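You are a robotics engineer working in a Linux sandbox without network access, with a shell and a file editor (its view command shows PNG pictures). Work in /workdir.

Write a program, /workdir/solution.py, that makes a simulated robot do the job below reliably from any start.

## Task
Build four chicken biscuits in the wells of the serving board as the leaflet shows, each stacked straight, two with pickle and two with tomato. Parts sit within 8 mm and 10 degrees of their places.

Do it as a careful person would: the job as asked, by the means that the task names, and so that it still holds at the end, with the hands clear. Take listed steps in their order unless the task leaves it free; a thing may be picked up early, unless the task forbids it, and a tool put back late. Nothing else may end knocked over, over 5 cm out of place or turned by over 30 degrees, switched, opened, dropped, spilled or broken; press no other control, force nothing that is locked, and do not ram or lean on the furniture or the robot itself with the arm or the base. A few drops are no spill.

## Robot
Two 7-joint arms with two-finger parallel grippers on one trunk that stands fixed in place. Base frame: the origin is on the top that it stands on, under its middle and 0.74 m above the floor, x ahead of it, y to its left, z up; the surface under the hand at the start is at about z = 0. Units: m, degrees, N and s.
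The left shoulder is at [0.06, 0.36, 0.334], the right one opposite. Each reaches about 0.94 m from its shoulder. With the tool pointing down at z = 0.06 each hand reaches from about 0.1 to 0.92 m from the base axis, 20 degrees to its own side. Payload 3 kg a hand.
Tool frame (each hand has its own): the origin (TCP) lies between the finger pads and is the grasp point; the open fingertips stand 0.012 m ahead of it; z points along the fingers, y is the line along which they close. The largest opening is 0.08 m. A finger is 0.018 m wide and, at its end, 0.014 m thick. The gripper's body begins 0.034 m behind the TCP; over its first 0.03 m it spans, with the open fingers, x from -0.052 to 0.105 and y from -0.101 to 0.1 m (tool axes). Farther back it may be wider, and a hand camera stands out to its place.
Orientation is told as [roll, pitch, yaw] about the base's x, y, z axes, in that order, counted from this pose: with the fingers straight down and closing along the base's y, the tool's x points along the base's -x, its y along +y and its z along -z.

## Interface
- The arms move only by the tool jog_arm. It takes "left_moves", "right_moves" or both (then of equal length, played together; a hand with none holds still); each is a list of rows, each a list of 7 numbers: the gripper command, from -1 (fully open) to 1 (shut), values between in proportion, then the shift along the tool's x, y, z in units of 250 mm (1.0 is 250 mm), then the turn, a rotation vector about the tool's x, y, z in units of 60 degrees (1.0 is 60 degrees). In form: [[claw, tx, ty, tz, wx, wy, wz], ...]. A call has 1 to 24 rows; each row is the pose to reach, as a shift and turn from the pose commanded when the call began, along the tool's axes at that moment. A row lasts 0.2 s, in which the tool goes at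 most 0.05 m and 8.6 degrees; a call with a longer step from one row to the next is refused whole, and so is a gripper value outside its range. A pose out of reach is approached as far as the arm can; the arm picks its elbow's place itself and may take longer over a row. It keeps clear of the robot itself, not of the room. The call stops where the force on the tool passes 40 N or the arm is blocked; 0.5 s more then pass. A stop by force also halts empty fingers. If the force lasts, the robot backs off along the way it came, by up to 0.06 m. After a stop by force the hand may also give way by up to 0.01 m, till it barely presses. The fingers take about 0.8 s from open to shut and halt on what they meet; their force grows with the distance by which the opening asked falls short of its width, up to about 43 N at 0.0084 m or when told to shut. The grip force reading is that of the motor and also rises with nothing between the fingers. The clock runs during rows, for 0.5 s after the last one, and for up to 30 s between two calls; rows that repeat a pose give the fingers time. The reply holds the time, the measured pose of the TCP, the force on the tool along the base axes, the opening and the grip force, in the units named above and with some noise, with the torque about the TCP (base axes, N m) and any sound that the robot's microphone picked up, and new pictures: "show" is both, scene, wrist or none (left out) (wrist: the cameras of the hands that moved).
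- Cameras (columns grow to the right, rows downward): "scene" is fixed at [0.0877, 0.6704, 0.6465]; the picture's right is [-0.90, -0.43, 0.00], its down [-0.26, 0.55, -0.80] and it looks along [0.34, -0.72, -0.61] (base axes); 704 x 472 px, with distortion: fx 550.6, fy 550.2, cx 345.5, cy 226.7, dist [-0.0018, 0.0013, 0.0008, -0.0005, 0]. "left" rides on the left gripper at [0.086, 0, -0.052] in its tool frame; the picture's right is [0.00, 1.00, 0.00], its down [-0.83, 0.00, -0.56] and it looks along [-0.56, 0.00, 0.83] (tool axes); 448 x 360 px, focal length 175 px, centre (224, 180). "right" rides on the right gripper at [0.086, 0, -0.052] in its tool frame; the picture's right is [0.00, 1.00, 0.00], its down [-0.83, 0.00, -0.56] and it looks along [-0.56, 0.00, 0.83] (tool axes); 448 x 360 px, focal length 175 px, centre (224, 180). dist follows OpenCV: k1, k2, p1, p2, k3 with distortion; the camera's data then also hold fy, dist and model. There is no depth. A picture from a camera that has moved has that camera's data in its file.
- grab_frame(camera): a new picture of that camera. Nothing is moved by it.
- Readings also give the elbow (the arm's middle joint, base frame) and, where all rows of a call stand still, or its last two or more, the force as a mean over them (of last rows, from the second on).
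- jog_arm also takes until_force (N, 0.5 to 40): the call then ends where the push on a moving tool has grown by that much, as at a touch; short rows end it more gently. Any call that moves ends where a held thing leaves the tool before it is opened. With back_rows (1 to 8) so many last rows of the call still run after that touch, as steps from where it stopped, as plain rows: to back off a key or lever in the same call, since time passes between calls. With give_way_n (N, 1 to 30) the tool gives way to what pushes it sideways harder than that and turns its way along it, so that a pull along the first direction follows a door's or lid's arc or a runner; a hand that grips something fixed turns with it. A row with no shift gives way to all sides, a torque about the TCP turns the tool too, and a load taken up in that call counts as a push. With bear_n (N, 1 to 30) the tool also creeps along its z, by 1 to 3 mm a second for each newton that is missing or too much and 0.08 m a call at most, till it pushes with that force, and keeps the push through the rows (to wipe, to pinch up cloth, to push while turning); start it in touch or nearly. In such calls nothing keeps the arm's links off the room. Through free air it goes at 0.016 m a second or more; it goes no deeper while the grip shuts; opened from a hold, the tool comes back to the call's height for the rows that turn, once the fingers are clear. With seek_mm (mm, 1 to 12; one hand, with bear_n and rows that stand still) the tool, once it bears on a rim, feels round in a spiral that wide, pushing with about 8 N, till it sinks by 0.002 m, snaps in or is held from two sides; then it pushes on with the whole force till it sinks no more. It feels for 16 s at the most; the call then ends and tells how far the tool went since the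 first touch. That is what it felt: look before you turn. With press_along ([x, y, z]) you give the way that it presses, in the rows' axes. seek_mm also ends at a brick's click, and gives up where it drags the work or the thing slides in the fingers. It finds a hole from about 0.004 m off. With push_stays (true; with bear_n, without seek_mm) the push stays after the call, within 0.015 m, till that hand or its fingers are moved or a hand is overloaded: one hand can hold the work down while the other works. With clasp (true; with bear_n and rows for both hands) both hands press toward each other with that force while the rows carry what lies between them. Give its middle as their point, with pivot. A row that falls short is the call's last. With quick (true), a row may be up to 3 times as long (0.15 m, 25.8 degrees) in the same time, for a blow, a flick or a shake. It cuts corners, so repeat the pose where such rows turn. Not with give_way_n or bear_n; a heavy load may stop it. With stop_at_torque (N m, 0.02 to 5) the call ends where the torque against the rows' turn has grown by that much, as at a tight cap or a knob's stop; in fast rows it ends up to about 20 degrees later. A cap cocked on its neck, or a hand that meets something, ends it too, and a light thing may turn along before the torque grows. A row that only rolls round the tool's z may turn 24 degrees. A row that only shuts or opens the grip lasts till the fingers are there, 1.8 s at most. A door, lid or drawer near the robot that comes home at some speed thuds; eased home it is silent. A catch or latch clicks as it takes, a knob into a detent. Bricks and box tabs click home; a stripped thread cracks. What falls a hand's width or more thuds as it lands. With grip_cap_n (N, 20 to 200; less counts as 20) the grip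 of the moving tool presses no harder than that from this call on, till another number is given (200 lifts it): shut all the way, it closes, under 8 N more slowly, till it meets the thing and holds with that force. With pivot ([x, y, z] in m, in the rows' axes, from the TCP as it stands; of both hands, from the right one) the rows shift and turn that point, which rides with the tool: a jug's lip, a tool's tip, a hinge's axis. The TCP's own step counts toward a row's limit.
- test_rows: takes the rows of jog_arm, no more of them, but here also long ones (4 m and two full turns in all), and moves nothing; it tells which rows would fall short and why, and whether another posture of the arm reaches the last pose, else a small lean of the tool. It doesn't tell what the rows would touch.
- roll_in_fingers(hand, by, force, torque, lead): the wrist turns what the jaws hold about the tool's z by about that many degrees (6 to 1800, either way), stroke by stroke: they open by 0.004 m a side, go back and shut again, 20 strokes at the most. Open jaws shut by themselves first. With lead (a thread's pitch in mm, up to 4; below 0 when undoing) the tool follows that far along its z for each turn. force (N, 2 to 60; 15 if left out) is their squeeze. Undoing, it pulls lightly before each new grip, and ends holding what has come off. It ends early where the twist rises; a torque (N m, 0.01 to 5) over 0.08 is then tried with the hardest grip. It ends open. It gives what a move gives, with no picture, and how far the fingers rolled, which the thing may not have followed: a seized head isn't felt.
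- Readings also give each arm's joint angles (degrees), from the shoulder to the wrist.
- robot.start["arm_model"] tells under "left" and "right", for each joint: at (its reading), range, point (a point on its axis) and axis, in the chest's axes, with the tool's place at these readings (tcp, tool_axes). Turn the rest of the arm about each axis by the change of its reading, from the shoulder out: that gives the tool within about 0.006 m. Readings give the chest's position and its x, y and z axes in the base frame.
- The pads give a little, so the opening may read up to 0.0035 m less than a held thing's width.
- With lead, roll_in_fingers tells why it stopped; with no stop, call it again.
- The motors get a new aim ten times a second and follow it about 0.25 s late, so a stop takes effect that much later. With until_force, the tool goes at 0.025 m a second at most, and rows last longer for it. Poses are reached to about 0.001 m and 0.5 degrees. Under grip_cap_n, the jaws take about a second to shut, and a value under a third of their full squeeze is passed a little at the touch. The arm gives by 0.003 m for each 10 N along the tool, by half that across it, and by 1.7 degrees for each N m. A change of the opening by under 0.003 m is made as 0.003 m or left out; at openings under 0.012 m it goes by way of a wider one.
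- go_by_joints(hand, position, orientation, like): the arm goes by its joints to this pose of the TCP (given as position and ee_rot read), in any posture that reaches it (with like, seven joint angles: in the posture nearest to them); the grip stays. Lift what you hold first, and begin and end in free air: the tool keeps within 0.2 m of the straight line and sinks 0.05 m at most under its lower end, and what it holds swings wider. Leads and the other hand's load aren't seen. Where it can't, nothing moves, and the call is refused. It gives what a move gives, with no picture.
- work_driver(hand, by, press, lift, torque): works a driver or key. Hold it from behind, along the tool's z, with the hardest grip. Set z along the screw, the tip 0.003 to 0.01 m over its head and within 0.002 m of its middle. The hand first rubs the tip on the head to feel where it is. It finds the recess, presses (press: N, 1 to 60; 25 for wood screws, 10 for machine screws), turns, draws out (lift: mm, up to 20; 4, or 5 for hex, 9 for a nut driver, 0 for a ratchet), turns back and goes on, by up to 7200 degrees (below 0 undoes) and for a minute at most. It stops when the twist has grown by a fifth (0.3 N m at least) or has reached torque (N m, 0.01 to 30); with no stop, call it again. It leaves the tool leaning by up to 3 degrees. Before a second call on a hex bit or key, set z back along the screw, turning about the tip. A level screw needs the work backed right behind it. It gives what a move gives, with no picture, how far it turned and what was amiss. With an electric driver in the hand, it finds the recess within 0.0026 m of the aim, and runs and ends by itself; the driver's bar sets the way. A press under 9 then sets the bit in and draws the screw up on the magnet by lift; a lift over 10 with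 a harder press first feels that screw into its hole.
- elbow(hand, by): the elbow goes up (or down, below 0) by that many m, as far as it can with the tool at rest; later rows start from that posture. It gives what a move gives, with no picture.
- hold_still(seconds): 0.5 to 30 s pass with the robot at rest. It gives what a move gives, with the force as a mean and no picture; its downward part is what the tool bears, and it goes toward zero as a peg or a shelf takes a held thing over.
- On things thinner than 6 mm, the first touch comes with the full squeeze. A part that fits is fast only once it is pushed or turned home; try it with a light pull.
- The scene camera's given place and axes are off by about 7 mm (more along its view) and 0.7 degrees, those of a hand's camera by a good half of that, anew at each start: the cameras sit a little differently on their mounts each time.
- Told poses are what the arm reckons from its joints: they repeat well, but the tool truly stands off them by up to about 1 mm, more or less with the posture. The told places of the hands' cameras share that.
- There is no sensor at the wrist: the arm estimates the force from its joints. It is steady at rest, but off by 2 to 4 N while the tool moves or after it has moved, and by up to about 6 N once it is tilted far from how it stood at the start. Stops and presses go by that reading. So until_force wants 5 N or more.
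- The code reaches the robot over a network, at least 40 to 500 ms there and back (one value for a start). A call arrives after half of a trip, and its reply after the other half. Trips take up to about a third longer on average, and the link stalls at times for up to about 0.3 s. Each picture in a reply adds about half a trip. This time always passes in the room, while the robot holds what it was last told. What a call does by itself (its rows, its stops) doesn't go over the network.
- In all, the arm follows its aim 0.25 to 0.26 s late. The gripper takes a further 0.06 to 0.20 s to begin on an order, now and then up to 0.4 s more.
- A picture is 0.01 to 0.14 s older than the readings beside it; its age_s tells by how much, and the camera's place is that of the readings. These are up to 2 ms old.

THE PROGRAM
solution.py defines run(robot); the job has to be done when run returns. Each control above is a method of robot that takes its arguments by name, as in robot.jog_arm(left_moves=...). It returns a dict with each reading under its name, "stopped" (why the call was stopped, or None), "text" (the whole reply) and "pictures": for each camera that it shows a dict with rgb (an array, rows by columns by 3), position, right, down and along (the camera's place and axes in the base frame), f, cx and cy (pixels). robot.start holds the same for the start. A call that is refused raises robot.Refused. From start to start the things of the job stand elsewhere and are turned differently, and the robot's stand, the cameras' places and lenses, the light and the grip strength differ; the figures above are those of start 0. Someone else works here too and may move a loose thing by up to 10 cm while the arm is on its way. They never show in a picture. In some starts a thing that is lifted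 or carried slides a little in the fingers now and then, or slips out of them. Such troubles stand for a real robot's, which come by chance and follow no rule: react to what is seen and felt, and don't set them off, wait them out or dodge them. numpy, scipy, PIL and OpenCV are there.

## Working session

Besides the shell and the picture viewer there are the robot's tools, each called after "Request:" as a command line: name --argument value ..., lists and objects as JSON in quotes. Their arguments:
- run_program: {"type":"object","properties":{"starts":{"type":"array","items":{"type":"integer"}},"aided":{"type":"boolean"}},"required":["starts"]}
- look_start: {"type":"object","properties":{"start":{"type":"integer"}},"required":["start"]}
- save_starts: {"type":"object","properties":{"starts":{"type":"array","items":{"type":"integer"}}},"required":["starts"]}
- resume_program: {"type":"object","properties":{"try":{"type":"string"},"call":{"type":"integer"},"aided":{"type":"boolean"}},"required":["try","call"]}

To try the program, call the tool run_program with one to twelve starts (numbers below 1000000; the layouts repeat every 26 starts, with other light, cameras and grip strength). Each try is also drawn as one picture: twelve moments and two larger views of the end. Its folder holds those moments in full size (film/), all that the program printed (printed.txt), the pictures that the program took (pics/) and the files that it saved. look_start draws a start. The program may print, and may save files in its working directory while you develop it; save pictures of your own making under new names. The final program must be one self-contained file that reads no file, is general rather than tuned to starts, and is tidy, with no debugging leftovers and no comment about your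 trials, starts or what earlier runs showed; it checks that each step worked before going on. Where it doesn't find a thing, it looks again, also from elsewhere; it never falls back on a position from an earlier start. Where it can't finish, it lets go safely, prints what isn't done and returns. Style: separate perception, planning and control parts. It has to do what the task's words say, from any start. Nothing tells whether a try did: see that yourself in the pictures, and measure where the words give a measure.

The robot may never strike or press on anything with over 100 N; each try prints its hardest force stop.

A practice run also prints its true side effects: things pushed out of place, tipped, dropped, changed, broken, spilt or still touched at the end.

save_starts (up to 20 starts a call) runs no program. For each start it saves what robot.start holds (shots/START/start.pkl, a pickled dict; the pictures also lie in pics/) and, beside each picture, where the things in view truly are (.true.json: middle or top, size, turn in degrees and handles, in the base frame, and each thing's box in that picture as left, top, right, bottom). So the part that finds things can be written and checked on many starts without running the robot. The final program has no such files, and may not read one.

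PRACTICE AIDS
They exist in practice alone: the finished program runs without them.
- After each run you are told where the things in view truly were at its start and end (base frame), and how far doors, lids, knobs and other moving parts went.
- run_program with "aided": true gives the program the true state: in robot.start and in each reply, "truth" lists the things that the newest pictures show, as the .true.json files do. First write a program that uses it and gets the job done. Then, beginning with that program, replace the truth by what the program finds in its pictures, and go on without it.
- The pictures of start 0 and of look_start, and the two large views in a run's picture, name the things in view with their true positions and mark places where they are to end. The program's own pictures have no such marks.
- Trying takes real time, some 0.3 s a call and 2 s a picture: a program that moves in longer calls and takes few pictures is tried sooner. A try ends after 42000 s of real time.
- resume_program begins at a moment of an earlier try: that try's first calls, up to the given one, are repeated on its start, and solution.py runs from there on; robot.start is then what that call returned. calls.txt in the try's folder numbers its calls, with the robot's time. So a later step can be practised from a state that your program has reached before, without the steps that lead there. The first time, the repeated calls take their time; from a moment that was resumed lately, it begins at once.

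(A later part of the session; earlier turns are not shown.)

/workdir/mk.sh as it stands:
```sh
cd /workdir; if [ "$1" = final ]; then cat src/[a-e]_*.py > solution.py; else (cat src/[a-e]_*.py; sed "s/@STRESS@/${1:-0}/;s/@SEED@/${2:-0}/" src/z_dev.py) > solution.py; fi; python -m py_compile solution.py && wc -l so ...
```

```bash
cd /workdir; cat src/c_plan.py src/d_control.py
```

```text
# ======================================================================================================
# Planning
# ======================================================================================================

SIDES = {'left': 1, 'right': -1}
SHOULDER = np.array([0.06, 0.36])
COLUMN_RADIUS = 0.085       # of the arm's own foot under its shoulder
FOLD_WITHIN = 0.305         # nearer to its column the hand picks only with the wrist folded over
NEAREST_REACH = 0.159       # with the hand upright; each degree of outward lean gains a millimetre
TOLERANCE = 0.008
STRAIGHT_WITHIN = 0.004     # a part farther from its place than this is set again
LAYERS = 4
WRIST_ROOM = 0.215          # a hand that hovers nearer to its column leans outward to keep its wrist this far off
WRIST_HEIGHT = 0.21
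LEAN_LIMITS = (-23.0, 30.0)  # beyond them the hand's body comes too near the table
FOLDED_HEIGHT = 0.06        # at which the hand travels with its wrist folded over
HOVER = 0.036               # over the grasp
FINGER_TIP = 0.012
JAW_GAP = 0.008             # the jaws pass a part opened this much wider than it is
FINGER_SPOTS = np.array([(x, y) for x in (-0.009, 0.0, 0.009) for y in (0.0, 0.007, 0.014)])
BODY_SPOTS = np.array([(x, y, -0.034) for x in (-0.04, 0.0, 0.04) for y in (-0.101, -0.05, 0.0, 0.05, 0.101)]
                      + [(x, y, -0.04) for x in (0.07, 0.105) for y in (-0.022, 0.022)])


@dataclass(frozen=True)
class Grasp:
    offset: np.ndarray      # from the part's foot to the TCP
    yaw: float
    lean: float
    hover_lean: float
    folded: bool
    cost: float

    def pose(self, foot, share_of_hover=0.0):
        """On the way from the grasp (0) to the hover over it (1)."""
        lean = self.lean + min(1.0, 1.3 * share_of_hover) * (self.hover_lean - self.lean)
        return hand_pose(foot + self.offset + UP * HOVER * share_of_hover, self.yaw, lean)


@dataclass(eq=False)
class Part:
    kind: Kind
    foot: np.ndarray        # the middle of its underside
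    normal: np.ndarray = field(default_factory=UP.copy)
    placings: int = 0

    @property
    def slant(self):
        """The sine of its tilt."""
        return float(np.hypot(*self.normal[:2]))

    @property
    def middle(self):
        return self.foot + self.normal * self.kind.height / 2

    @property
    def top(self):
        return self.foot[2] + self.kind.height * self.normal[2] + self.slant * self.kind.diameter / 2


@dataclass
class World:
    """What is known of the table."""
    board: Frame = None
    trays: dict = field(default_factory=dict)
    cobs: np.ndarray = field(default_factory=lambda: np.zeros((0, 2)))
    loose: list = field(default_factory=list)
    stacks: list = field(default_factory=lambda: [[] for _ in WELLS])
    failed_grasps: list = field(default_factory=list)

    @property
    def parts(self):
        return self.loose + [part for stack in self.stacks for part in stack]

    def place_in(self, well, level):
        """Where the foot of a stack's part belongs."""
        height = WELL_FLOOR + sum(kind.height for kind in recipe(well)[:level])
        return at_height(self.board.to_base(WELLS[well]), height)

    def move_board(self, frame):
        """What is stacked on the board goes with it."""
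        if self.board and abs(wrapped(frame.yaw - self.board.yaw)) < 90:
            for part in (part for stack in self.stacks for part in stack):
                part.foot = at_height(frame.to_base(self.board.to_own(part.foot)), part.foot[2])
        self.board = frame

    def floor_at(self, xy):
        if outline_gap(self.board.to_own(xy), BOARD_OUTLINE) < 0:
            in_well = np.linalg.norm(WELLS - self.board.to_own(xy), axis=1).min() < 0.004
            return WELL_FLOOR if in_well else BOARD_TOP
        if any(np.all(np.abs(tray.to_own(xy)) < TRAY_HALF_SIZE) for tray in self.trays.values()):
            return TRAY_FLOOR
        return 0.0

    def lies_free(self, kind, foot):
        """Whether a part lies on the floor, with nothing under its rim that could prop it up."""
        floor = self.floor_at(foot)
        rim = at_height(foot[:2] + circle(16) * (kind.diameter / 2 - 0.003), floor + 0.004)
        return abs(foot[2] - floor) < 0.0075 and self.clearance(rim, None) > 0.001

    def propped_up(self, part):
        return part in self.loose and (part.slant > 0 or part.foot[2] > self.floor_at(part.foot))

    def lying_at(self, well):
        """The loose parts that are in the way of this well, the highest first."""
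        near = [part for part in self.loose if distance(part.middle, self.place_in(well, 0)) < 0.058]
        return sorted(near, key=lambda part: -part.top)

    def count_missing(self, kind):
        needed = sum(recipe(well).count(kind) for well in range(len(WELLS)))
        return needed - sum(part.kind is kind for part in self.parts)

    def add(self, part):
        """A part that lies as it should on its stack counts as placed."""
        for well, stack in enumerate(self.stacks):
            if part.kind is (recipe(well) + (None,))[len(stack)] and len(stack) == min(map(len, self.stacks)):
                place = self.place_in(well, len(stack))
                if np.linalg.norm(part.foot - place) < STRAIGHT_WITHIN and not part.slant:
                    part.foot = at_height(part.foot, place[2])
                    return stack.append(part)
        self.loose.append(part)

    def remove(self, part):
        for group in [self.loose] + self.stacks:
            if part in group:
                group.remove(part)

    def clearance(self, points, ignoring):
        """The least level gap between these points and whatever stands as high as they lie."""
        gaps = [0.1]
        for point in points:
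            low = point[2] - 0.002
            gaps += [distance(point, part.middle) - part.kind.diameter / 2 for part in self.parts
                     if part is not ignoring and part.top > low]
            if low < TRAY_RIM:
                gaps += [abs(outline_gap(tray.to_own(point), TRAY.outline) + TRAY_RIM_WIDTH / 2) - TRAY_RIM_WIDTH / 2
                         for tray in self.trays.values()]
            if point[2] < BOARD_TOP:
                gaps.append(outline_gap(self.board.to_own(point), BOARD_OUTLINE))
            if low < COB_TOP and len(self.cobs):
                gaps.append(np.linalg.norm(self.cobs - point[:2], axis=1).min() - 0.005)
        return min(gaps)

    def carry_height(self):
        """For the TCP, so that a held part passes over everything on the board and the trays."""
        return max([BOARD_TOP] + [part.top for part in self.parts]) + 0.04


def recipe(well):
    return BASE, CHICKEN, WELL_SLICES[well], CROWN


def next_move(world):
    """The part to take next and its well. The part is None if none is known for it, both if all is built."""
    for well, stack in enumerate(world.stacks):
        if stack and stack[-1].placings < 3 and not covered(world, stack[-1]):
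            if distance(stack[-1].foot, world.place_in(well, len(stack) - 1)) > STRAIGHT_WITHIN:
                return stack[-1], well
    level = min(len(stack) for stack in world.stacks)
    if level == LAYERS:
        return None, None
    wells = [well for well, stack in enumerate(world.stacks) if len(stack) == level]
    shoulder = shoulder_of(recipe(0)[level].hand)
    wells.sort(key=lambda well: -distance(world.place_in(well, level), shoulder))
    for well in wells:
        if not any(part.kind is recipe(well)[level] for part in world.loose):
            return None, well
    parts = [part for part in world.loose if any(part.kind is recipe(well)[level] for well in wells)]
    part = max(parts, key=lambda part: (max(part.foot[2], TRAY_FLOOR), distance(part.foot, shoulder)))
    return part, next(well for well in wells if recipe(well)[level] is part.kind)


def shortcomings(world):
    """What is still wrong with the stacks, in words."""
    for well, stack in enumerate(world.stacks):
        name = f'stack {well + 1} (with {WELL_SLICES[well].name})'
        for level, kind in enumerate(recipe(well)):
            if level >= len(stack):
                yield f'{name} lacks its {kind.name}'
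            elif distance(stack[level].foot, world.place_in(well, level)) > TOLERANCE:
                yield f'the {kind.name} of {name} is off its place'


def covered(world, part):
    """Whether a loose part lies on this one."""
    return any(other.foot[2] > part.foot[2] and distance(other.foot, part.foot) < 0.045 for other in world.loose)


def outline_gap(xy, outline):
    """Below zero inside the outline."""
    return -cv2.pointPolygonTest((outline * 1000).astype(np.float32), (xy[0] * 1000.0, xy[1] * 1000.0), True) / 1000


def shoulder_of(hand):
    return SHOULDER * (1, SIDES[hand])


def outward_from(hand, point):
    """The level direction from the arm's column to the point."""
    return at_height(heading(bearing(point[:2] - shoulder_of(hand))), 0.0)


def hand_pose(position, yaw=0.0, lean=0.0):
    """At yaw 0 the camera is on the robot's side of the fingers; a lean above 0 raises the camera."""
    turn = Rotation.from_euler('ZY', (yaw, lean), degrees=True).as_matrix()
    return Pose(np.array(position, float), turn @ FINGERS_DOWN)


def own_side_pose(hand, x, y, z, yaw=0.0, lean=0.0):
    """A pose told for the left hand, mirrored for the right one."""
    return hand_pose((x, SIDES[hand] * y, z), SIDES[hand] * yaw, lean)


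def tool_at(start, hand, joints):
    """The pose of the tool at these joint angles."""
    model = start['arm_model'][hand]
    position, axes = np.array(model['tcp']), np.array(model['tool_axes']).T
    for index in reversed(range(len(joints))):
        point, axis = np.array(model['point'][index]), np.array(model['axis'][index])
        turn = Rotation.from_rotvec(axis * (joints[index] - model['at'][index]), degrees=True).as_matrix()
        position, axes = point + turn @ (position - point), turn @ axes
    chest = np.array(start['chest axes']).T
    return Pose(start['chest position'] + chest @ position, chest @ axes)


def pose_gap(a, b):
    """A degree counts as a millimetre."""
    turn = Rotation.from_matrix(a.axes.T @ b.axes).magnitude()
    return float(np.linalg.norm(a.position - b.position) + np.degrees(turn) / 1000)


def raised(pose, z):
    return Pose(at_height(pose.position, z), pose.axes)


def path_between(start, goal, shoulder, step):
    """Poses along the straight line, bent outward where it would pass too near the arm's own column."""
    turn = Rotation.from_matrix(goal.axes @ start.axes.T).as_rotvec(degrees=True)
    count = int(max(1, np.ceil(np.linalg.norm(goal.position - start.position) / step),
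                    np.ceil(np.linalg.norm(turn) / 7.5)))
    nearest = min(distance(start.position, shoulder), distance(goal.position, shoulder), 0.32)
    poses = []
    for share in np.arange(1, count + 1) / count:
        position = start.position + share * (goal.position - start.position)
        position[:2] = shoulder + (position[:2] - shoulder) * max(1.0, nearest / distance(position, shoulder))
        poses.append(Pose(position, Rotation.from_rotvec(share * turn, degrees=True).as_matrix() @ start.axes))
    return poses


def stances(part, cramped):
    """How far the TCP may stand off the part's middle and over its usual height, and how the hand may lean."""
    if part.slant:
        return [(off_centre, rise, 0.0) for off_centre, rise in product((0.0, -0.004, 0.004), (0.0, 0.003, 0.006))]
    near_column = [(0.005, 0.0, 0.0), (0.006, 0.0012, -8.0), (0.007, 0.0023, -15.0), (0.008, 0.003, -19.0),
                   (0.010, 0.0035, LEAN_LIMITS[0])]
    return [(0.0, 0.0, 0.0)] + (near_column if cramped else [])


def plan_grasps(world, hand, part):
    """Ways to take a part by its rim, the best first."""
    shoulder, kind = shoulder_of(hand), part.kind
    radius, outward = distance(part.foot, shoulder), bearing(part.foot[:2] - shoulder)
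    folded = bool(radius < FOLD_WITHIN and abs(outward) < 72 and part.foot[2] < WELL_FLOOR)
    usual = part.middle - part.foot + UP * (kind.grasp_height - kind.height / 2)
    grasps = []
    for (off_centre, rise, lean), turn in product(stances(part, folded and radius < 0.175), range(-80, 81, 10)):
        yaw = turn + (outward + 180 if folded else 0)
        offset = usual + at_height(-heading(yaw) * off_centre, rise)
        pose = hand_pose(part.foot + offset, yaw, lean)
        reach = distance(pose.position, shoulder)
        if reach > NEAREST_REACH + lean / 1000:
            hover_lean = min(lean, -np.degrees(max(0.0, WRIST_ROOM - reach) / WRIST_HEIGHT))
            elbow_bend = max(0, turn * SIDES[hand]) / 60 if hover_lean else 0.0
            skew = (pose.axes[:, 1] @ part.normal / 0.2) ** 2
            failures = sum(pose_gap(pose, failed) < 0.014 for failed in world.failed_grasps)
            cost = (abs(turn) / 90 + abs(off_centre) * 100 + rise * 200 - lean / 4 + elbow_bend + skew + 3 * failures
                    + crowding(world, hand, part, pose))
            grasps.append(Grasp(offset, yaw, lean, hover_lean, folded, cost))
    return sorted(grasps, key=lambda grasp: grasp.cost)


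def crowding(world, hand, part, pose):
    """Grows as the fingers or the hand come near anything but the part."""
    finger = at_height(FINGER_SPOTS + (0, (part.kind.diameter + JAW_GAP) / 2), FINGER_TIP)
    fingers = pose.position + np.concatenate([finger, finger * (1, -1, 1)]) @ pose.axes.T
    body = pose.position + BODY_SPOTS @ pose.axes.T
    to_column = np.linalg.norm(body[:, :2] - shoulder_of(hand), axis=1).min() - COLUMN_RADIUS
    to_post = body[:, 0].min() - 0.09 if np.abs(body[:, 1]).min() < 0.05 else 0.1
    to_leaflet = max(0.51, part.foot[0] + 0.055) - body[:, 0].max()
    finger_gap = world.clearance(fingers, part)
    body_gap = min(world.clearance(body, part), to_column, to_post, to_leaflet)
    return (max(0.0, 0.005 - finger_gap) / 0.004) ** 2 + (max(0.0, 0.015 - body_gap) / 0.008) ** 2


def plan_placing_yaws(world, hand, part, place):
    """Turns of the hand for setting a part down, the best first."""
    def cost(yaw):
        pose = hand_pose(place + UP * part.kind.grasp_height, yaw)
        return abs(yaw) / 90 + crowding(world, hand, Part(part.kind, place), pose)
    return sorted(SIDES[hand] * np.arange(-90, 46, 15.0), key=cost)


def free_spots(world, hand, kind, near, folded):
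    """Clear places beside the board that the hand reaches as its wrist is now, the nearest first."""
    least, most = (0.19, FOLD_WITHIN - 0.01) if folded else (FOLD_WITHIN + 0.025, 0.55)
    for xy in sorted(grid_round(near, 0.3, 0.01).reshape(-1, 2), key=lambda xy: distance(xy, near)):
        if least < distance(xy, shoulder_of(hand)) < most and 0.15 < xy[0] < 0.45 and abs(xy[1]) < 0.48:
            spot = at_height(xy, world.floor_at(xy))
            rim = spot + at_height(circle(16) * kind.diameter / 2, 0.001)
            if spot[2] <= TRAY_FLOOR and world.clearance(np.vstack([spot, rim]), None) > 0.014:
                yield spot
# ======================================================================================================
# Control
# ======================================================================================================

FULL_OPENING = 0.08
SQUEEZE = 0.0022            # the smallest change of the opening that the jaws make; it holds without denting
MAX_ROWS = 24
GUARD_FORCE = 10
# Joint angles between which the wrist is folded over (True) and back (False).
WRIST_GATES = {False: np.array([25.0, -10, 0, 165, 0, 25, 0]), True: np.array([58.0, 13, -45, 147, -157, -25, -27])}


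class Trouble(Exception):
    """A step did not work, and the job has to look again."""


class Hand:
    """One arm with its gripper and its camera."""

    def __init__(self, robot, name):
        self.robot, self.name = robot, name
        self.reading = robot.start
        self.asked_opening = FULL_OPENING
        self.mount = Mount()

    @property
    def pose(self):
        turn = Rotation.from_euler('xyz', self.reading[self.name + '_ee_rot'], degrees=True).as_matrix()
        return Pose(np.array(self.reading[self.name + '_position'], float), turn @ FINGERS_DOWN)

    @property
    def joints(self):
        return np.array(self.reading[self.name + '_joint angles'], float)

    @property
    def folded(self):
        return bool(abs(self.joints[4]) > 90)

    @property
    def opening(self):
        return self.reading[self.name + '_grip_width']

    @property
    def grip_force(self):
        return self.reading[self.name + '_gripper_force']

    def _rows(self, poses):
        here = self.pose
        claw = 1 - 2 * self.asked_opening / FULL_OPENING
        rows = [[claw, *((pose.position - here.position) @ here.axes / 0.25),
                 *(Rotation.from_matrix(here.axes.T @ pose.axes).as_rotvec(degrees=True) / 60)] for pose in poses]
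        return {self.name + '_moves': np.array(rows).tolist()}

    def _jog(self, poses, **options):
        try:
            self.reading = self.robot.jog_arm(**self._rows(poses), **options)
        except self.robot.Refused as refusal:
            raise Trouble(f'a move of the {self.name} hand was refused: {refusal}') from refusal

    def can_reach(self, *poses):
        try:
            return 'every row is in reach' in self.robot.test_rows(**self._rows(poses))['text']
        except self.robot.Refused:
            return False

    def move(self, *goals, step=0.04, **options):
        """Goes through the goals. A call that fell short, or ended as a held part seemed to leave, is followed up."""
        goals, stalls = list(goals), 0
        while stalls < 3:
            path, ends = [], []
            for goal in goals:
                path += path_between(path[-1] if path else self.pose, goal, shoulder_of(self.name), step)
                ends.append(len(path))
            rows = (path + path[-1:])[:MAX_ROWS]
            self._jog(rows, **options)
            stopped = self.reading['stopped']
            if stopped and 'left the tool' not in stopped:
                raise Trouble(f'the {self.name} hand was {stopped}')
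            done = np.argmin([pose_gap(self.pose, pose) for pose in rows]) + 1
            if done >= len(path) and pose_gap(self.pose, goals[-1]) < 0.004:
                return
            stalls += done < MAX_ROWS - 1
            goals = [goal for goal, end in zip(goals, ends) if end > done] or goals[-1:]
        raise Trouble(f'the {self.name} hand did not reach its goal')

    def lower(self, pose):
        """Goes gently down to the pose, or stays just over what it meets shortly before. Gives the pose reached."""
        try:
            self.move(pose, step=0.0045, until_force=GUARD_FORCE)
        except Trouble:
            if not 0 < self.pose.position[2] - pose.position[2] < 0.007:
                raise
            pose = raised(self.pose, self.pose.position[2] + 0.0015)
            self.move(pose)
        return pose

    def grip(self, opening):
        self.asked_opening = float(opening)
        self._jog([self.pose])

    def squeeze(self, kind):
        """Closes almost up to the part, then by the least step."""
        for closer in (0.0, 0.0007, 0.0014, 0.0021):
            self.grip(kind.diameter + kind.pre_gap - closer)
            self.grip(self.opening - SQUEEZE)
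            if kind.thin or self.grip_force > 1.7:
                return
            self.grip(kind.diameter + JAW_GAP)
        raise Trouble(f'the jaws did not meet a {kind.name}')

    def photograph(self):
        return self.robot.grab_frame(camera=self.name)['pictures'][self.name], self.pose, self.opening

    def look(self):
        picture, pose, opening = self.photograph()
        return View(picture, self.mount, pose, opening)

    def set_folded(self, folded):
        """Folds the wrist over or back. That happens in the free air beside the board."""
        if folded == self.folded:
            return
        entry = tool_at(self.robot.start, self.name, WRIST_GATES[self.folded])
        level = np.clip(self.pose.position[2], FOLDED_HEIGHT, entry.position[2]) if self.folded else entry.position[2]
        self.move(raised(entry, level), entry, step=0.03)
        self.take_posture(WRIST_GATES[folded])

    def take_posture(self, joints, splits=3):
        """Goes by the joints; a way that is refused is tried again in two halves."""
        goal = tool_at(self.robot.start, self.name, joints)
        orientation = Rotation.from_matrix(goal.axes @ FINGERS_DOWN).as_euler('xyz', degrees=True)
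        try:
            for _ in range(3):
                self.reading = self.robot.go_by_joints(hand=self.name, position=goal.position.tolist(),
                                                       orientation=orientation.tolist(), like=joints.tolist())
                if pose_gap(self.pose, goal) < 0.006:
                    return
        except self.robot.Refused:
            if splits:
                self.take_posture((self.joints + joints) / 2, splits - 1)
                return self.take_posture(joints, splits - 1)
        raise Trouble(f'the {self.name} wrist did not turn over')
```

```bash
cd /workdir; cat src/e_job.py; cat src/z_dev.py
```

```text
# ======================================================================================================
# The job
# ======================================================================================================

# Poses of the left hand as x, y, z, yaw and lean; those of the right hand are their mirror images.
PARK = (0.40, 0.38, 0.25)
TRAY_VIEW = (0.34, 0.26, 0.19, 0, 30)
MIDDLE_VIEW = (0.38, 0.02, 0.19, 0, 30)
CALIBRATION_VIEWS = (TRAY_VIEW, (0.37, 0.30, 0.13, 45, 20), (0.33, 0.20, 0.13, -55, 20), MIDDLE_VIEW)
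SURVEY_VIEWS = ((0.35, 0.15, 0.18, 0, 34), (0.36, 0.34, 0.18, 0, 34), (0.43, 0.32, 0.17, 0, 22),
                (0.43, 0.15, 0.17, 0, 22), (0.43, -0.03, 0.17, 0, 22), (0.33, -0.03, 0.17, 0, 30))
FURTHER_VIEWS = ((0.38, -0.03, 0.26, -20, 20), (0.32, 0.10, 0.24, -30, 36), (0.40, 0.20, 0.26, -20, 15),
                 (0.36, 0.30, 0.26, 0, 38), (0.40, 0.42, 0.24, 20, 30))
SEARCHES = (SURVEY_VIEWS + FURTHER_VIEWS, SURVEY_VIEWS + CALIBRATION_VIEWS)
TABLE_MIDDLE = np.array([0.29, 0.0])
MAX_SETBACKS = 16

Hold = namedtuple('Hold', 'part offset normal')     # the held part's foot and its normal, in the tool's axes


class Job:
    def __init__(self, robot):
        self.robot = robot
        self.hands = {name: Hand(robot, name) for name in SIDES}
        self.world = World()
        self.hand = self.hands['left']      # the one that may be out of its parking place
        self.hold = None
        self.calibrated = set()

    # ---------------------------------------------------------------------------------------- getting about

    def use(self, name):
        """Turns to this hand, once the other one has made room."""
        if self.hand.name != name:
            self.park()
        self.hand = self.hands[name]

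    def park(self):
        hand = self.hand
        hand.set_folded(False)
        pose = own_side_pose(hand.name, *PARK)
        hand.move(raised(pose, max(PARK[2], hand.pose.position[2])), pose, step=0.045)

    def travel(self, goal, step=0.04):
        """Up, across and down to a pose in the free air."""
        here, folded = self.hand.pose, self.hand.folded
        height = FOLDED_HEIGHT if folded else self.world.carry_height()
        goals = [raised(here, height)] if here.position[2] < height - 0.008 else []
        if folded and here.position[2] > height + 0.008:
            goals.append(raised(here, height))
        if goal.position[2] < height - 0.008:
            goals.append(raised(goal, height))
        self.hand.move(*goals, goal, step=step)

    # ---------------------------------------------------------------------------------------- looking

    def look_from(self, pose):
        self.hand.set_folded(False)
        self.travel(own_side_pose(self.hand.name, *pose))
        view = self.hand.look()
        if self.hold:
            view.hide(body_points(self.hold.part.kind, *self.held_pose()))
        return view

    def look_for(self, part):
        """Notes where exactly the part is; if the hand does not see it, it looks from higher up. Gives the view."""
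        hand, kind = self.hand, part.kind
        view = hand.look()
        foot = refind(view, kind, part.foot, part.normal)
        if foot is None:
            start = hand.pose
            hand.move(Pose(start.position + 0.04 * outward_from(hand.name, start.position) + 0.025 * UP, start.axes))
            foot = refind(hand.look(), kind, part.foot, part.normal)
            hand.move(start)
        if foot is None:
            raise Trouble(f'a {kind.name} is not where it should be')
        part.foot = foot
        return view

    def calibrate(self):
        """Corrects the hand's camera by the parts on its tray, and takes stock of that side."""
        hand = self.hand
        views = [self.look_from(pose) for pose in CALIBRATION_VIEWS]
        hand.mount.balance_white([view.picture for view in views[:3]])
        views = [View(view.picture, hand.mount, view.tool, view.opening) for view in views]
        centre = TABLE_MIDDLE + (0, 0.25 * SIDES[hand.name])
        for _ in range(3):
            tracks = group_sightings([s for view in views for kind in KINDS if kind.hand == hand.name
                                      for s in find_parts(view, kind, TRAY_FLOOR, centre, 0.28) if s.quality > 0.65])
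            calibrate_mount(hand.mount, [track for track in tracks if len(track) > 1])
        trays = (find_slab(view, TRAY, centre, 0.15) for view in chain(views[:3], map(self.look_from, FURTHER_VIEWS)))
        tray = next(filter(None, trays), None)
        if not tray:
            raise Trouble(f'the {hand.name} tray was not found')
        self.world.trays[hand.name] = tray
        if hand.name == 'right':
            self.world.cobs = find_cobs(views[0], centre, 0.35)
        self.find_board(views[-1])
        self.note_loose(views)

    def board_view(self):
        board = self.world.board
        x, y = np.clip((board.x + 0.09, board.y * SIDES[self.hand.name]), (0.32, -0.12), (0.42, 0.15))
        return x, y, 0.19, 0, 30

    def find_board(self, view=None):
        """Gives the view in which it was found."""
        world = self.world
        for pose in (self.board_view() if world.board else MIDDLE_VIEW,) + FURTHER_VIEWS[:3]:
            view = view or self.look_from(pose)
            board = find_slab(view, BOARD, TABLE_MIDDLE, 0.2, world.board)
            if board:
                world.move_board(board)
                return view
            view = None
        raise Trouble('the board was not found')

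    def note_loose(self, views):
        """Replaces what is known of the loose parts of this hand's kinds."""
        world = self.world
        kinds = [kind for kind in KINDS if kind.hand == self.hand.name]
        world.loose = [part for part in world.loose if part.kind not in kinds]
        centre = TABLE_MIDDLE + (0, 0.12 * SIDES[self.hand.name])
        found = []
        for kind in kinds:
            feet = [foot for foot in locate_parts(views, kind, centre, 0.4)
                    if all(np.linalg.norm(foot - part.foot) > 0.012 for part in world.parts if part.kind is kind)]
            found += [(kind, foot) for foot in feet[:world.count_missing(kind)]]
        for kind, foot in sorted(found, key=lambda pair: pair[1][2]):
            free = world.lies_free(kind, foot)
            part = Part(kind, foot) if free else Part(kind, *fit_slant(views, kind, foot))
            if free or (not part.slant and part.foot[2] < world.floor_at(part.foot) + 0.003):
                part.foot = at_height(part.foot, world.floor_at(part.foot))
            world.add(part)

    def unseen_stacks(self, views):
        """Notes where the top part of each stack is. Gives the stacks whose top is not there."""
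        unseen = []
        for stack in self.world.stacks:
            if stack and not covered(self.world, stack[-1]):
                top = stack[-1]
                sightings = [s for view in views for s in find_parts(view, top.kind, top.foot[2], top.foot, 0.02)]
                if sightings:
                    top.foot = np.median([s.foot for s in sightings], axis=0)
                else:
                    unseen.append(stack)
        return unseen

    def survey(self, poses=SURVEY_VIEWS):
        """Takes stock of this hand's side and of the board."""
        self.hand.asked_opening = FULL_OPENING
        views = [self.look_from(pose) for pose in poses]
        views.append(self.find_board())
        self.note_loose(views)
        for stack in self.unseen_stacks(views):
            stack.pop()
            self.note_loose(views)

    def inspect_board(self):
        self.hand.asked_opening = FULL_OPENING
        views = [self.find_board()]
        if self.unseen_stacks(views) and self.unseen_stacks(views + [self.look_from(FURTHER_VIEWS[0])]):
            raise Trouble('a stack is not as it was left')

    # ---------------------------------------------------------------------------------------- taking

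    def choose_grasp(self, part):
        hand = self.hand
        grasps = plan_grasps(self.world, hand.name, part)
        if grasps:
            hand.set_folded(grasps[0].folded)
        for grasp in grasps[:60]:
            if hand.can_reach(grasp.pose(part.foot, 1.0), grasp.pose(part.foot)):
                return grasp
        raise Trouble(f'a {part.kind.name} is out of reach')

    def newcomers(self, view, part):
        """Parts that have been put beside this one since the last survey."""
        world = self.world
        if part.slant or part.foot[2] > TRAY_FLOOR:
            return []
        return [Part(kind, s.foot) for kind in KINDS if kind.hand == self.hand.name
                for s in find_parts(view, kind, part.foot[2], part.foot, 0.085)
                if s.quality > 0.7 and all(distance(s.foot, known.foot) > 0.015 for known in world.parts)]

    def pick(self, part):
        """Takes the part and lifts it a little. Gives the grasp."""
        hand, world, kind = self.hand, self.world, part.kind
        for _ in range(4):
            grasp = self.choose_grasp(part)
            world.failed_grasps.append(grasp.pose(part.foot))
            hand.asked_opening = kind.diameter + JAW_GAP
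            self.travel(grasp.pose(part.foot, 1.0))
            expected = part.foot
            newcomers = self.newcomers(self.look_for(part), part)
            if distance(part.foot, expected) < 0.006 and not newcomers:
                break
            world.loose += newcomers
            world.failed_grasps.pop()
        else:
            raise Trouble(f'a {kind.name} does not lie still')
        tips_over_part = part.top + FINGER_TIP + 0.008 - grasp.pose(part.foot).position[2]
        hand.move(grasp.pose(part.foot, min(1.0, tips_over_part / HOVER)))
        pose = hand.lower(grasp.pose(part.foot))
        hand.squeeze(kind)
        world.remove(part)
        self.hold = Hold(part, (part.foot - pose.position) @ pose.axes, part.normal @ pose.axes)
        away = outward_from(hand.name, part.foot) * (0.012 if grasp.hover_lean else 0.0)
        hand.move(grasp.pose(part.foot + away, 1.0), step=0.012)
        self.check_hold()
        world.failed_grasps.pop()
        return grasp

    def held_pose(self):
        """The held part's foot and its normal."""
        tool = self.hand.pose
        return tool.position + tool.axes @ self.hold.offset, tool.axes @ self.hold.normal

    def check_hold(self):
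        """Notes where the held part sits now. Gives the view."""
        hand, kind = self.hand, self.hold.part.kind
        view = hand.look()
        foot, normal = self.held_pose()
        fit = find_held(view, kind, foot, normal)
        seen = kind.thin and face_match(view, kind, fit.foot if fit else foot, normal) > 0.7
        if hand.grip_force < 0.6 and not seen:
            self.hold = None
            raise Trouble(f'a {kind.name} slipped out of the fingers')
        if not fit:
            raise Trouble(f'a {kind.name} sits askew in the fingers')
        if np.linalg.norm(fit.foot - foot) > 0.0025:
            self.hold = self.hold._replace(offset=(fit.foot - view.tool.position) @ view.tool.axes)
        view.hide(body_points(kind, *self.held_pose()))
        return view

    # ---------------------------------------------------------------------------------------- placing

    def placing_pose(self, place, yaw):
        """The pose in which the held part stands on the place, as level as the hand can hold it."""
        part, offset, normal = self.hold
        axes = hand_pose(place, yaw, np.clip(np.degrees(np.arctan2(normal[0], -normal[2])), *LEAN_LIMITS)).axes
        low_edge = np.hypot(*(axes @ normal)[:2]) * part.kind.diameter / 2
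        return Pose(place - axes @ offset + UP * (low_edge + 0.0005), axes)

    def set_down(self, place, yaw):
        """Lowers the held part onto the place, lets go and rises."""
        hand, part = self.hand, self.hold.part
        pose = self.placing_pose(place, yaw)
        height = pose.position[2]
        hand.move(raised(pose, max(hand.pose.position[2], height + HOVER)), raised(pose, height + 0.012), step=0.018)
        hand.lower(pose)
        hand.grip(part.kind.diameter + JAW_GAP)
        self.hold, part.foot, part.normal = None, place, UP
        hand.move(raised(pose, height + HOVER), step=0.015)

    def put_aside(self):
        """Lays the held part on a clear spot nearby."""
        hand, world, part = self.hand, self.world, self.hold.part
        for spot in islice(free_spots(world, hand.name, part.kind, hand.pose.position, hand.folded), 40):
            middle = bearing(shoulder_of(hand.name) - spot[:2]) if hand.folded else 0.0
            for yaw in middle + np.array([0, -30, 30, -60, 60]):
                pose = self.placing_pose(spot, yaw)
                over = raised(pose, pose.position[2] + HOVER)
                if crowding(world, hand.name, Part(part.kind, spot), pose) < 0.5 and hand.can_reach(over, pose):
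                    self.travel(over, step=0.025)
                    self.set_down(spot, yaw)
                    world.loose.append(part)
                    return
        raise Trouble(f'there is no room to lay a {part.kind.name} aside')

    def hover_over(self, well):
        """Brings the held part to where the camera sees its place. Gives the yaw and the pose."""
        hand, world = self.hand, self.world
        place = world.place_in(well, len(world.stacks[well]))
        for yaw in plan_placing_yaws(world, hand.name, self.hold.part, place):
            pose = self.placing_pose(place, yaw)
            over = Pose(pose.position + at_height(heading(yaw) * 0.025, 0.045), pose.axes)
            if hand.can_reach(over, pose):
                self.travel(over, step=0.03)
                return yaw, over
        raise Trouble('a well is out of reach')

    def well_confirmed(self, view, well):
        """Whether the view shows the well, or the top of its stack, where it is thought to be."""
        world = self.world
        if world.stacks[well]:
            top = world.stacks[well][-1]
            foot = refind(view, top.kind, top.foot)
            return foot is not None and distance(foot, top.foot) < 0.005
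        board, quality = fit_slab(view, BOARD, world.board)
        return quality > 0.5 and distance(board.to_base(WELLS[well]), world.place_in(well, 0)) < 0.005

    def place(self, well):
        hand, world = self.hand, self.world
        part, stack = self.hold.part, world.stacks[well]
        hand.set_folded(False)
        yaw, over = self.hover_over(well)
        if not self.well_confirmed(self.check_hold(), well):
            if stack in self.unseen_stacks([self.find_board(), self.look_from(FURTHER_VIEWS[0])]):
                raise Trouble('a stack is not as it was left')
            yaw, over = self.hover_over(well)
            self.check_hold()
        self.set_down(world.place_in(well, len(stack)), yaw)
        hand.move(over)
        self.look_for(part)
        part.placings += 1
        stack.append(part)

    def bring(self, part, well):
        """A part that lay aslant, or that only a leaning hand could reach, is laid flat and taken anew."""
        for other in self.world.lying_at(well):
            if other is not part:
                self.use(other.kind.hand)
                self.pick(other)
                self.put_aside()
        self.use(part.kind.hand)
        propped_up = self.world.propped_up(part)
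        if self.pick(part).lean or propped_up:
            self.put_aside()
            self.pick(part)
        self.place(well)

    # ---------------------------------------------------------------------------------------- the whole

    def withdraw(self):
        """Frees the hand and takes it out of the way of the parts."""
        hand = self.hand
        if not self.hold:
            hand.grip(min(max(hand.opening + 0.004, hand.asked_opening), FULL_OPENING))
        here = hand.pose
        if hand.folded:
            away = here.position + 0.015 * outward_from(hand.name, here.position)
            hand.move(Pose(at_height(away, FOLDED_HEIGHT), here.axes), step=0.012)
        else:
            hand.move(raised(here, max(here.position[2], self.world.carry_height())), step=0.015)
        if self.hold:
            with suppress(Trouble):
                self.check_hold()
        if self.hold:
            self.put_aside()

    def let_go(self):
        """The last resort for a part that could not be laid aside: it is lowered where it is till it touches."""
        if self.hold:
            hand, kind = self.hand, self.hold.part.kind
            with suppress(Trouble):
                hand.lower(raised(hand.pose, kind.grasp_height))
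            hand.grip(kind.diameter + JAW_GAP)
            self.hold = None
            self.withdraw()

    def prepare(self):
        for name in ('right', 'left'):
            if name not in self.calibrated:
                self.use(name)
                self.park()
                self.calibrate()
                self.calibrated.add(name)

    def build(self):
        """Moves parts till a look at the board shows all stacks finished."""
        world = self.world
        inspected, searches = None, 0
        while True:
            part, well = next_move(world)
            level = min(len(stack) for stack in world.stacks)
            if level and level != inspected and (part is None or part in world.loose):
                inspected = level
                self.inspect_board()
            elif part:
                self.bring(part, well)
                searches = 0
            elif well is None:
                return
            elif searches < len(SEARCHES):
                self.use(recipe(well)[level].hand)
                self.survey(SEARCHES[searches])
                searches += 1
            else:
                print(f'No {recipe(well)[level].name} can be found.')
                return

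    def attempt(self, *steps):
        """Whether the steps went without trouble."""
        try:
            for step in steps:
                step()
        except Trouble as trouble:
            print(f'Setback: {trouble}.')
            return False
        return True

    def do(self):
        ended = self.attempt(self.prepare, self.build)
        for _ in range(MAX_SETBACKS):
            ended = ended or self.attempt(self.withdraw, self.prepare, self.survey, self.build)
        if not ended:
            self.attempt(self.withdraw)
            self.attempt(self.let_go)
        self.attempt(self.park)
        faults = list(shortcomings(self.world))
        print('Not done: ' + '; '.join(faults) + '.' if faults else 'All four chicken biscuits are built.')


def run(robot):
    Job(robot).do()


# ---------------- development recorder (not part of the final program)
import pickle as _pk, sys as _sys, traceback as _tb
_out = open('out.txt', 'w')
def say(*a): print(*a, file=_out, flush=True)
_REC = []; _JOB = []
STRESS, SEED = @STRESS@, @SEED@
if STRESS: MAX_SETBACKS = 30
_TN = {'biscuit base': BASE, 'biscuit crown': CROWN, 'fried chicken round': CHICKEN, 'tomato slice': TOMATO, 'pickle slice': PICKLE}
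def _calls(n=5):
    who = _sys._getframe(2); chain = []
    while who and len(chain) < n: chain.append(who.f_code.co_name); who = who.f_back
    return chain
class _Spy:
    def __init__(s, r): s._r = r; s.start = r.start; s.Refused = r.Refused; s.n = 0; s.t = 0; s.truth = None; s.sq = []; s.dropped = None; s.rng = np.random.default_rng(int(r.start['left_position'][0] * 1e4) + SEED)
    def __getattr__(s, name):
        f = getattr(s._r, name)
        def call(**k):
            s.n += 1; chain = _calls()
            if STRESS and name == 'jog_arm' and _JOB[0].hold and 'set_down' not in chain and 'put_aside' not in chain and 'withdraw' not in chain and s.dropped is not _JOB[0].hold.part:
                rows = [v for x, v in k.items() if 'moves' in x][0]
                for i in range(len(rows) - 2):
                    if s.rng.random() < STRESS:
                        for r in rows[i:i + 2]: r[0] -= 0.15
                        s.dropped = _JOB[0].hold.part; say('  DROP call', s.n, s.dropped.kind.name, 'row', i, 'of', len(rows), chain[2:4]); break
            try: L = f(**k)
            except s.Refused as e:
                s.n -= 1; say('  !! call', s.n, name, 'REFUSED', str(e)[:100]); raise
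            s.t = L.get('time_s', s.t)
            if L.get('truth') is not None and L.get('pictures'): s.truth = L['truth']
            if name == 'jog_arm' and 'squeeze' in chain: s.sq += ['%.1f/%.1f' % (L[h + '_grip_width'] * 1000, L[h + '_gripper_force']) for h in SIDES if h + '_moves' in k]
            odd = [x for x in L if 'reach' in x or 'sound' in x]
            if name != 'test_rows' and (L.get('stopped') or odd):
                h = k.get('hand') or [x for x in k if 'moves' in x][0].split('_')[0]
                say('  !! call', s.n, name, '<'.join(chain), 't', s.t, str(L.get('stopped')).split('; the commanded')[0], [(x, L[x]) for x in odd], L.get(h + '_position'), L.get(h + '_contact_force'), L.get(h + '_gripper_force'))
            return L
        return call
_photo = Hand.photograph
def _photograph(self):
    res = _photo(self); spy = self.robot; job = _JOB[0]
    who = _sys._getframe(2); tag = '<'.join([c for c in _calls(5)[1:] if c[0] not in '~<'][:2]); pose = res[1]
    kind = who.f_locals.get('kind') if who.f_code.co_name in ('look_for', 'check_hold') else None
    w = job.world
    _REC.append(dict(n=spy.n, t=spy.t, tag=tag, hand=self.name, pic=dict(res[0], rgb=cv2.imencode('.jpg', res[0]['rgb'], [cv2.IMWRITE_JPEG_QUALITY, 98, cv2.IMWRITE_JPEG_SAMPLING_FACTOR, cv2.IMWRITE_JPEG_SAMPLING_FACTOR_444])[1]), pos=pose.position, axes=pose.axes, opening=res[2], truth=spy.truth,
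                     kind=getattr(kind, 'name', None), mount=(self.mount.shift, self.mount.turn, self.mount.gains), F=self.grip_force, q=self.joints,
                     held=job.hold and job.hold[1:], board=w.board and (w.board.x, w.board.y, w.board.yaw), trays={k: v and (v.x, v.y, v.yaw) for k, v in w.trays.items()},
                     loose=[(p.kind.name, p.foot) for p in w.loose], stacks=[[(p.kind.name, p.foot) for p in s] for s in w.stacks]))
    msg = ''
    T = [t for t in spy.truth or [] if t['name'] in _TN and (kind is None or _TN[t['name']] is kind)]
    if T and kind:
        t = min(T, key=lambda t: np.linalg.norm(np.array(t['centre']) - pose.position))
        rel = (np.array(t['centre']) - UP * kind.height / 2 - pose.position) @ pose.axes * 1000
        msg = '%s %s rel %s tilt %s' % (kind.name[-8:], t['centre'], rel.round(1).tolist(), t['tilt'])
        if not np.allclose(t['size'], (kind.diameter, kind.diameter, kind.height), atol=0.0011): msg += ' size %s' % t['size']
    say('   ', spy.n, tag, 't %.0f' % spy.t, self.name[0], pose.position.round(4).tolist(), 'w', res[2], 'F', self.grip_force, msg, ' '.join(spy.sq)); spy.sq = []
    return res
Hand.photograph = _photograph
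import builtins as _bi
def print(*a, **k):
    if 'file' in k: return _bi.print(*a, **k)
    s = str(a[0]); say('TROUBLE %d %s' % (_JOB[0].robot.n, s[9:]) if s.startswith('Setback') else 'END ' + s)
def _wrap(cls, name, after):
    f = getattr(cls, name)
    def g(self, *a, **k):
        r = f(self, *a, **k); after(self, r, *a, **k); return r
    g.__code__ = g.__code__.replace(co_name='~' + name); setattr(cls, name, g)
_wrap(Job, '__init__', lambda self, r, robot: _JOB.append(self))
_wrap(Job, 'choose_grasp', lambda self, g, part: say('  grasp', part.kind.name, part.foot.round(4).tolist(), 'SLANT %.0f@%.0f dz %.0f' % (np.degrees(np.arcsin(part.slant)), bearing(part.normal), 1000 * g.offset[2]) if part.slant else '', 'r %.3f' % distance(part.foot, shoulder_of(self.hand.name)), 'off %.0f yaw %.0f lean %.0f/%.0f fold %d cost %.2f' % (np.hypot(*g.offset[:2]) * 1000, g.yaw, g.lean, g.hover_lean, g.folded, g.cost)))
_fh = find_held
def find_held(view, kind, foot, normal):
    f = _fh(view, kind, foot, normal)
    say('      held', f and (((f.foot - view.tool.position) @ view.tool.axes * 1000).round(1).tolist(), 'q %.2f face %.2f' % (f.quality, face_match(view, kind, f.foot, normal)))); return f
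_wrap(Job, 'place', lambda self, r, well: say('      placed', well, self.world.stacks[well][-1].foot.round(4).tolist(), 'off %.1f' % (1000 * distance(self.world.stacks[well][-1].foot, self.world.place_in(well, 0)))))
_wrap(Job, 'find_board', lambda self, r, *a: say('  board %.4f %.4f %.1f' % (self.world.board.x, self.world.board.y, self.world.board.yaw)))
_wrap(Job, 'note_loose', lambda self, r, views: say('  loose', [(p.kind.name[-8:], p.foot.round(3).tolist()) for p in self.world.loose if p.kind.hand == self.hand.name]))
_wrap(Job, 'unseen_stacks', lambda self, r, views: say('  stacks', [(len(s), s and round(1000 * distance(s[-1].foot, self.world.place_in(w, 0)), 1)) for w, s in enumerate(self.world.stacks)], 'UNSEEN %d' % len(r) if r else ''))
_wrap(Job, 'survey', lambda self, r, *a: [say('  ODD', t['name'], t['centre'], 'tilt', t['tilt']) for t in {t['name'] + str(t['centre']): t for q in _REC[-7:] for t in q['truth'] or []}.values() if t['name'] in _TN and t['tilt'] > 7])
_wrap(Job, 'well_confirmed', lambda self, r, view, well: r or say('  UNCONFIRMED', well))
_run = run
def run(robot):
    try: _run(_Spy(robot))
    except BaseException: say(_tb.format_exc())
    _pk.dump(_REC, open('rec.pkl', 'wb'))
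```

```bash
cd /workdir; sh mk.sh; grep -n "STRESS, SEED" solution.py; cat tmp/res.py
```

```text
1474 solution.py
1398:STRESS, SEED = 0, 0
"""summary of runs: python tmp/res.py 029"""
exec(open('/workdir/tmp/dev.py').read())
import re,os
for pre in sys.argv[1:]:
  for d in sorted(glob.glob(f'/workdir/runs/{pre}*')):
    if not os.path.exists(d+'/rec.pkl'): print(d,'no rec'); continue
    R=pickle.load(open(d+'/rec.pkl','rb')); out=open(d+'/out.txt').read()
    last={}; 
    errs=[]; B=None
    for r in R:
        if r['truth']: B=trueboard(r['truth']) or B
    # every sighting of a placed part in the last views
    for r in R:
        for t in r['truth'] or []:
            k=NAME.get(t['name'])
            if k and B:
                o=np.linalg.norm(WELLS-B.to_own(np.array(t['centre'])),axis=1); w=o.argmin()
                if o[w]<0.02 and k in recipe(w) and abs(t['centre'][2]-k.height/2-WELL_FLOOR-sum(x.height for x in recipe(w)[:recipe(w).index(k)]))<0.005: last[w,k.name]=(o[w]*1000,t['tilt'],r['n'])
    sl=[]
    for r in R:
        if r['tag']=='check_hold<place':
            k=KN[r['kind']]; T=[t for t in r['truth'] or [] if NAME.get(t['name']) is k and np.linalg.norm(np.array(t['centre'])-r['pos'])<0.03]
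            if T:
                rel=(np.array(T[0]['centre'])-UP*k.height/2-r['pos'])@r['axes']*1000-(0,0,k.grasp_height*1000)
                if np.abs(rel).max()>2.5 or T[0]['tilt']>5: sl.append('%d:%s x%.0f z%.0f t%d'%(r['n'],k.name[-5:],rel[0],rel[2],T[0]['tilt']))
    e=np.array([v[:2] for v in last.values()]) if last else np.zeros((1,2))
    print(os.path.basename(d),'t %.0f placed %d max %.1f tilt %d'%(R[-1]['t'],len(last),e[:,0].max(),e[:,1].max()),'placings',out.count('placed'),'board err %.1f'%(1000*max(distance(B.to_base(w),Frame(*R[-1]['board']).to_base(w)) for w in WELLS)) if B else '','slid',sl)
    for l in out.splitlines():
        if re.search(r'END N|SLANT|DROP|ODD|TROUBLE|UNCONF|UNSEEN|!!|^\S*(Error|Exit|Refused|Trouble)',l) and not re.search('left the tool|go_by_joints REFUSED',l): print('     ',re.sub(r'stopped in row|\(left hand\)|\(right hand\)|out of reach, approached as far as the arm can|jog_arm','',l.strip())[:170])
```

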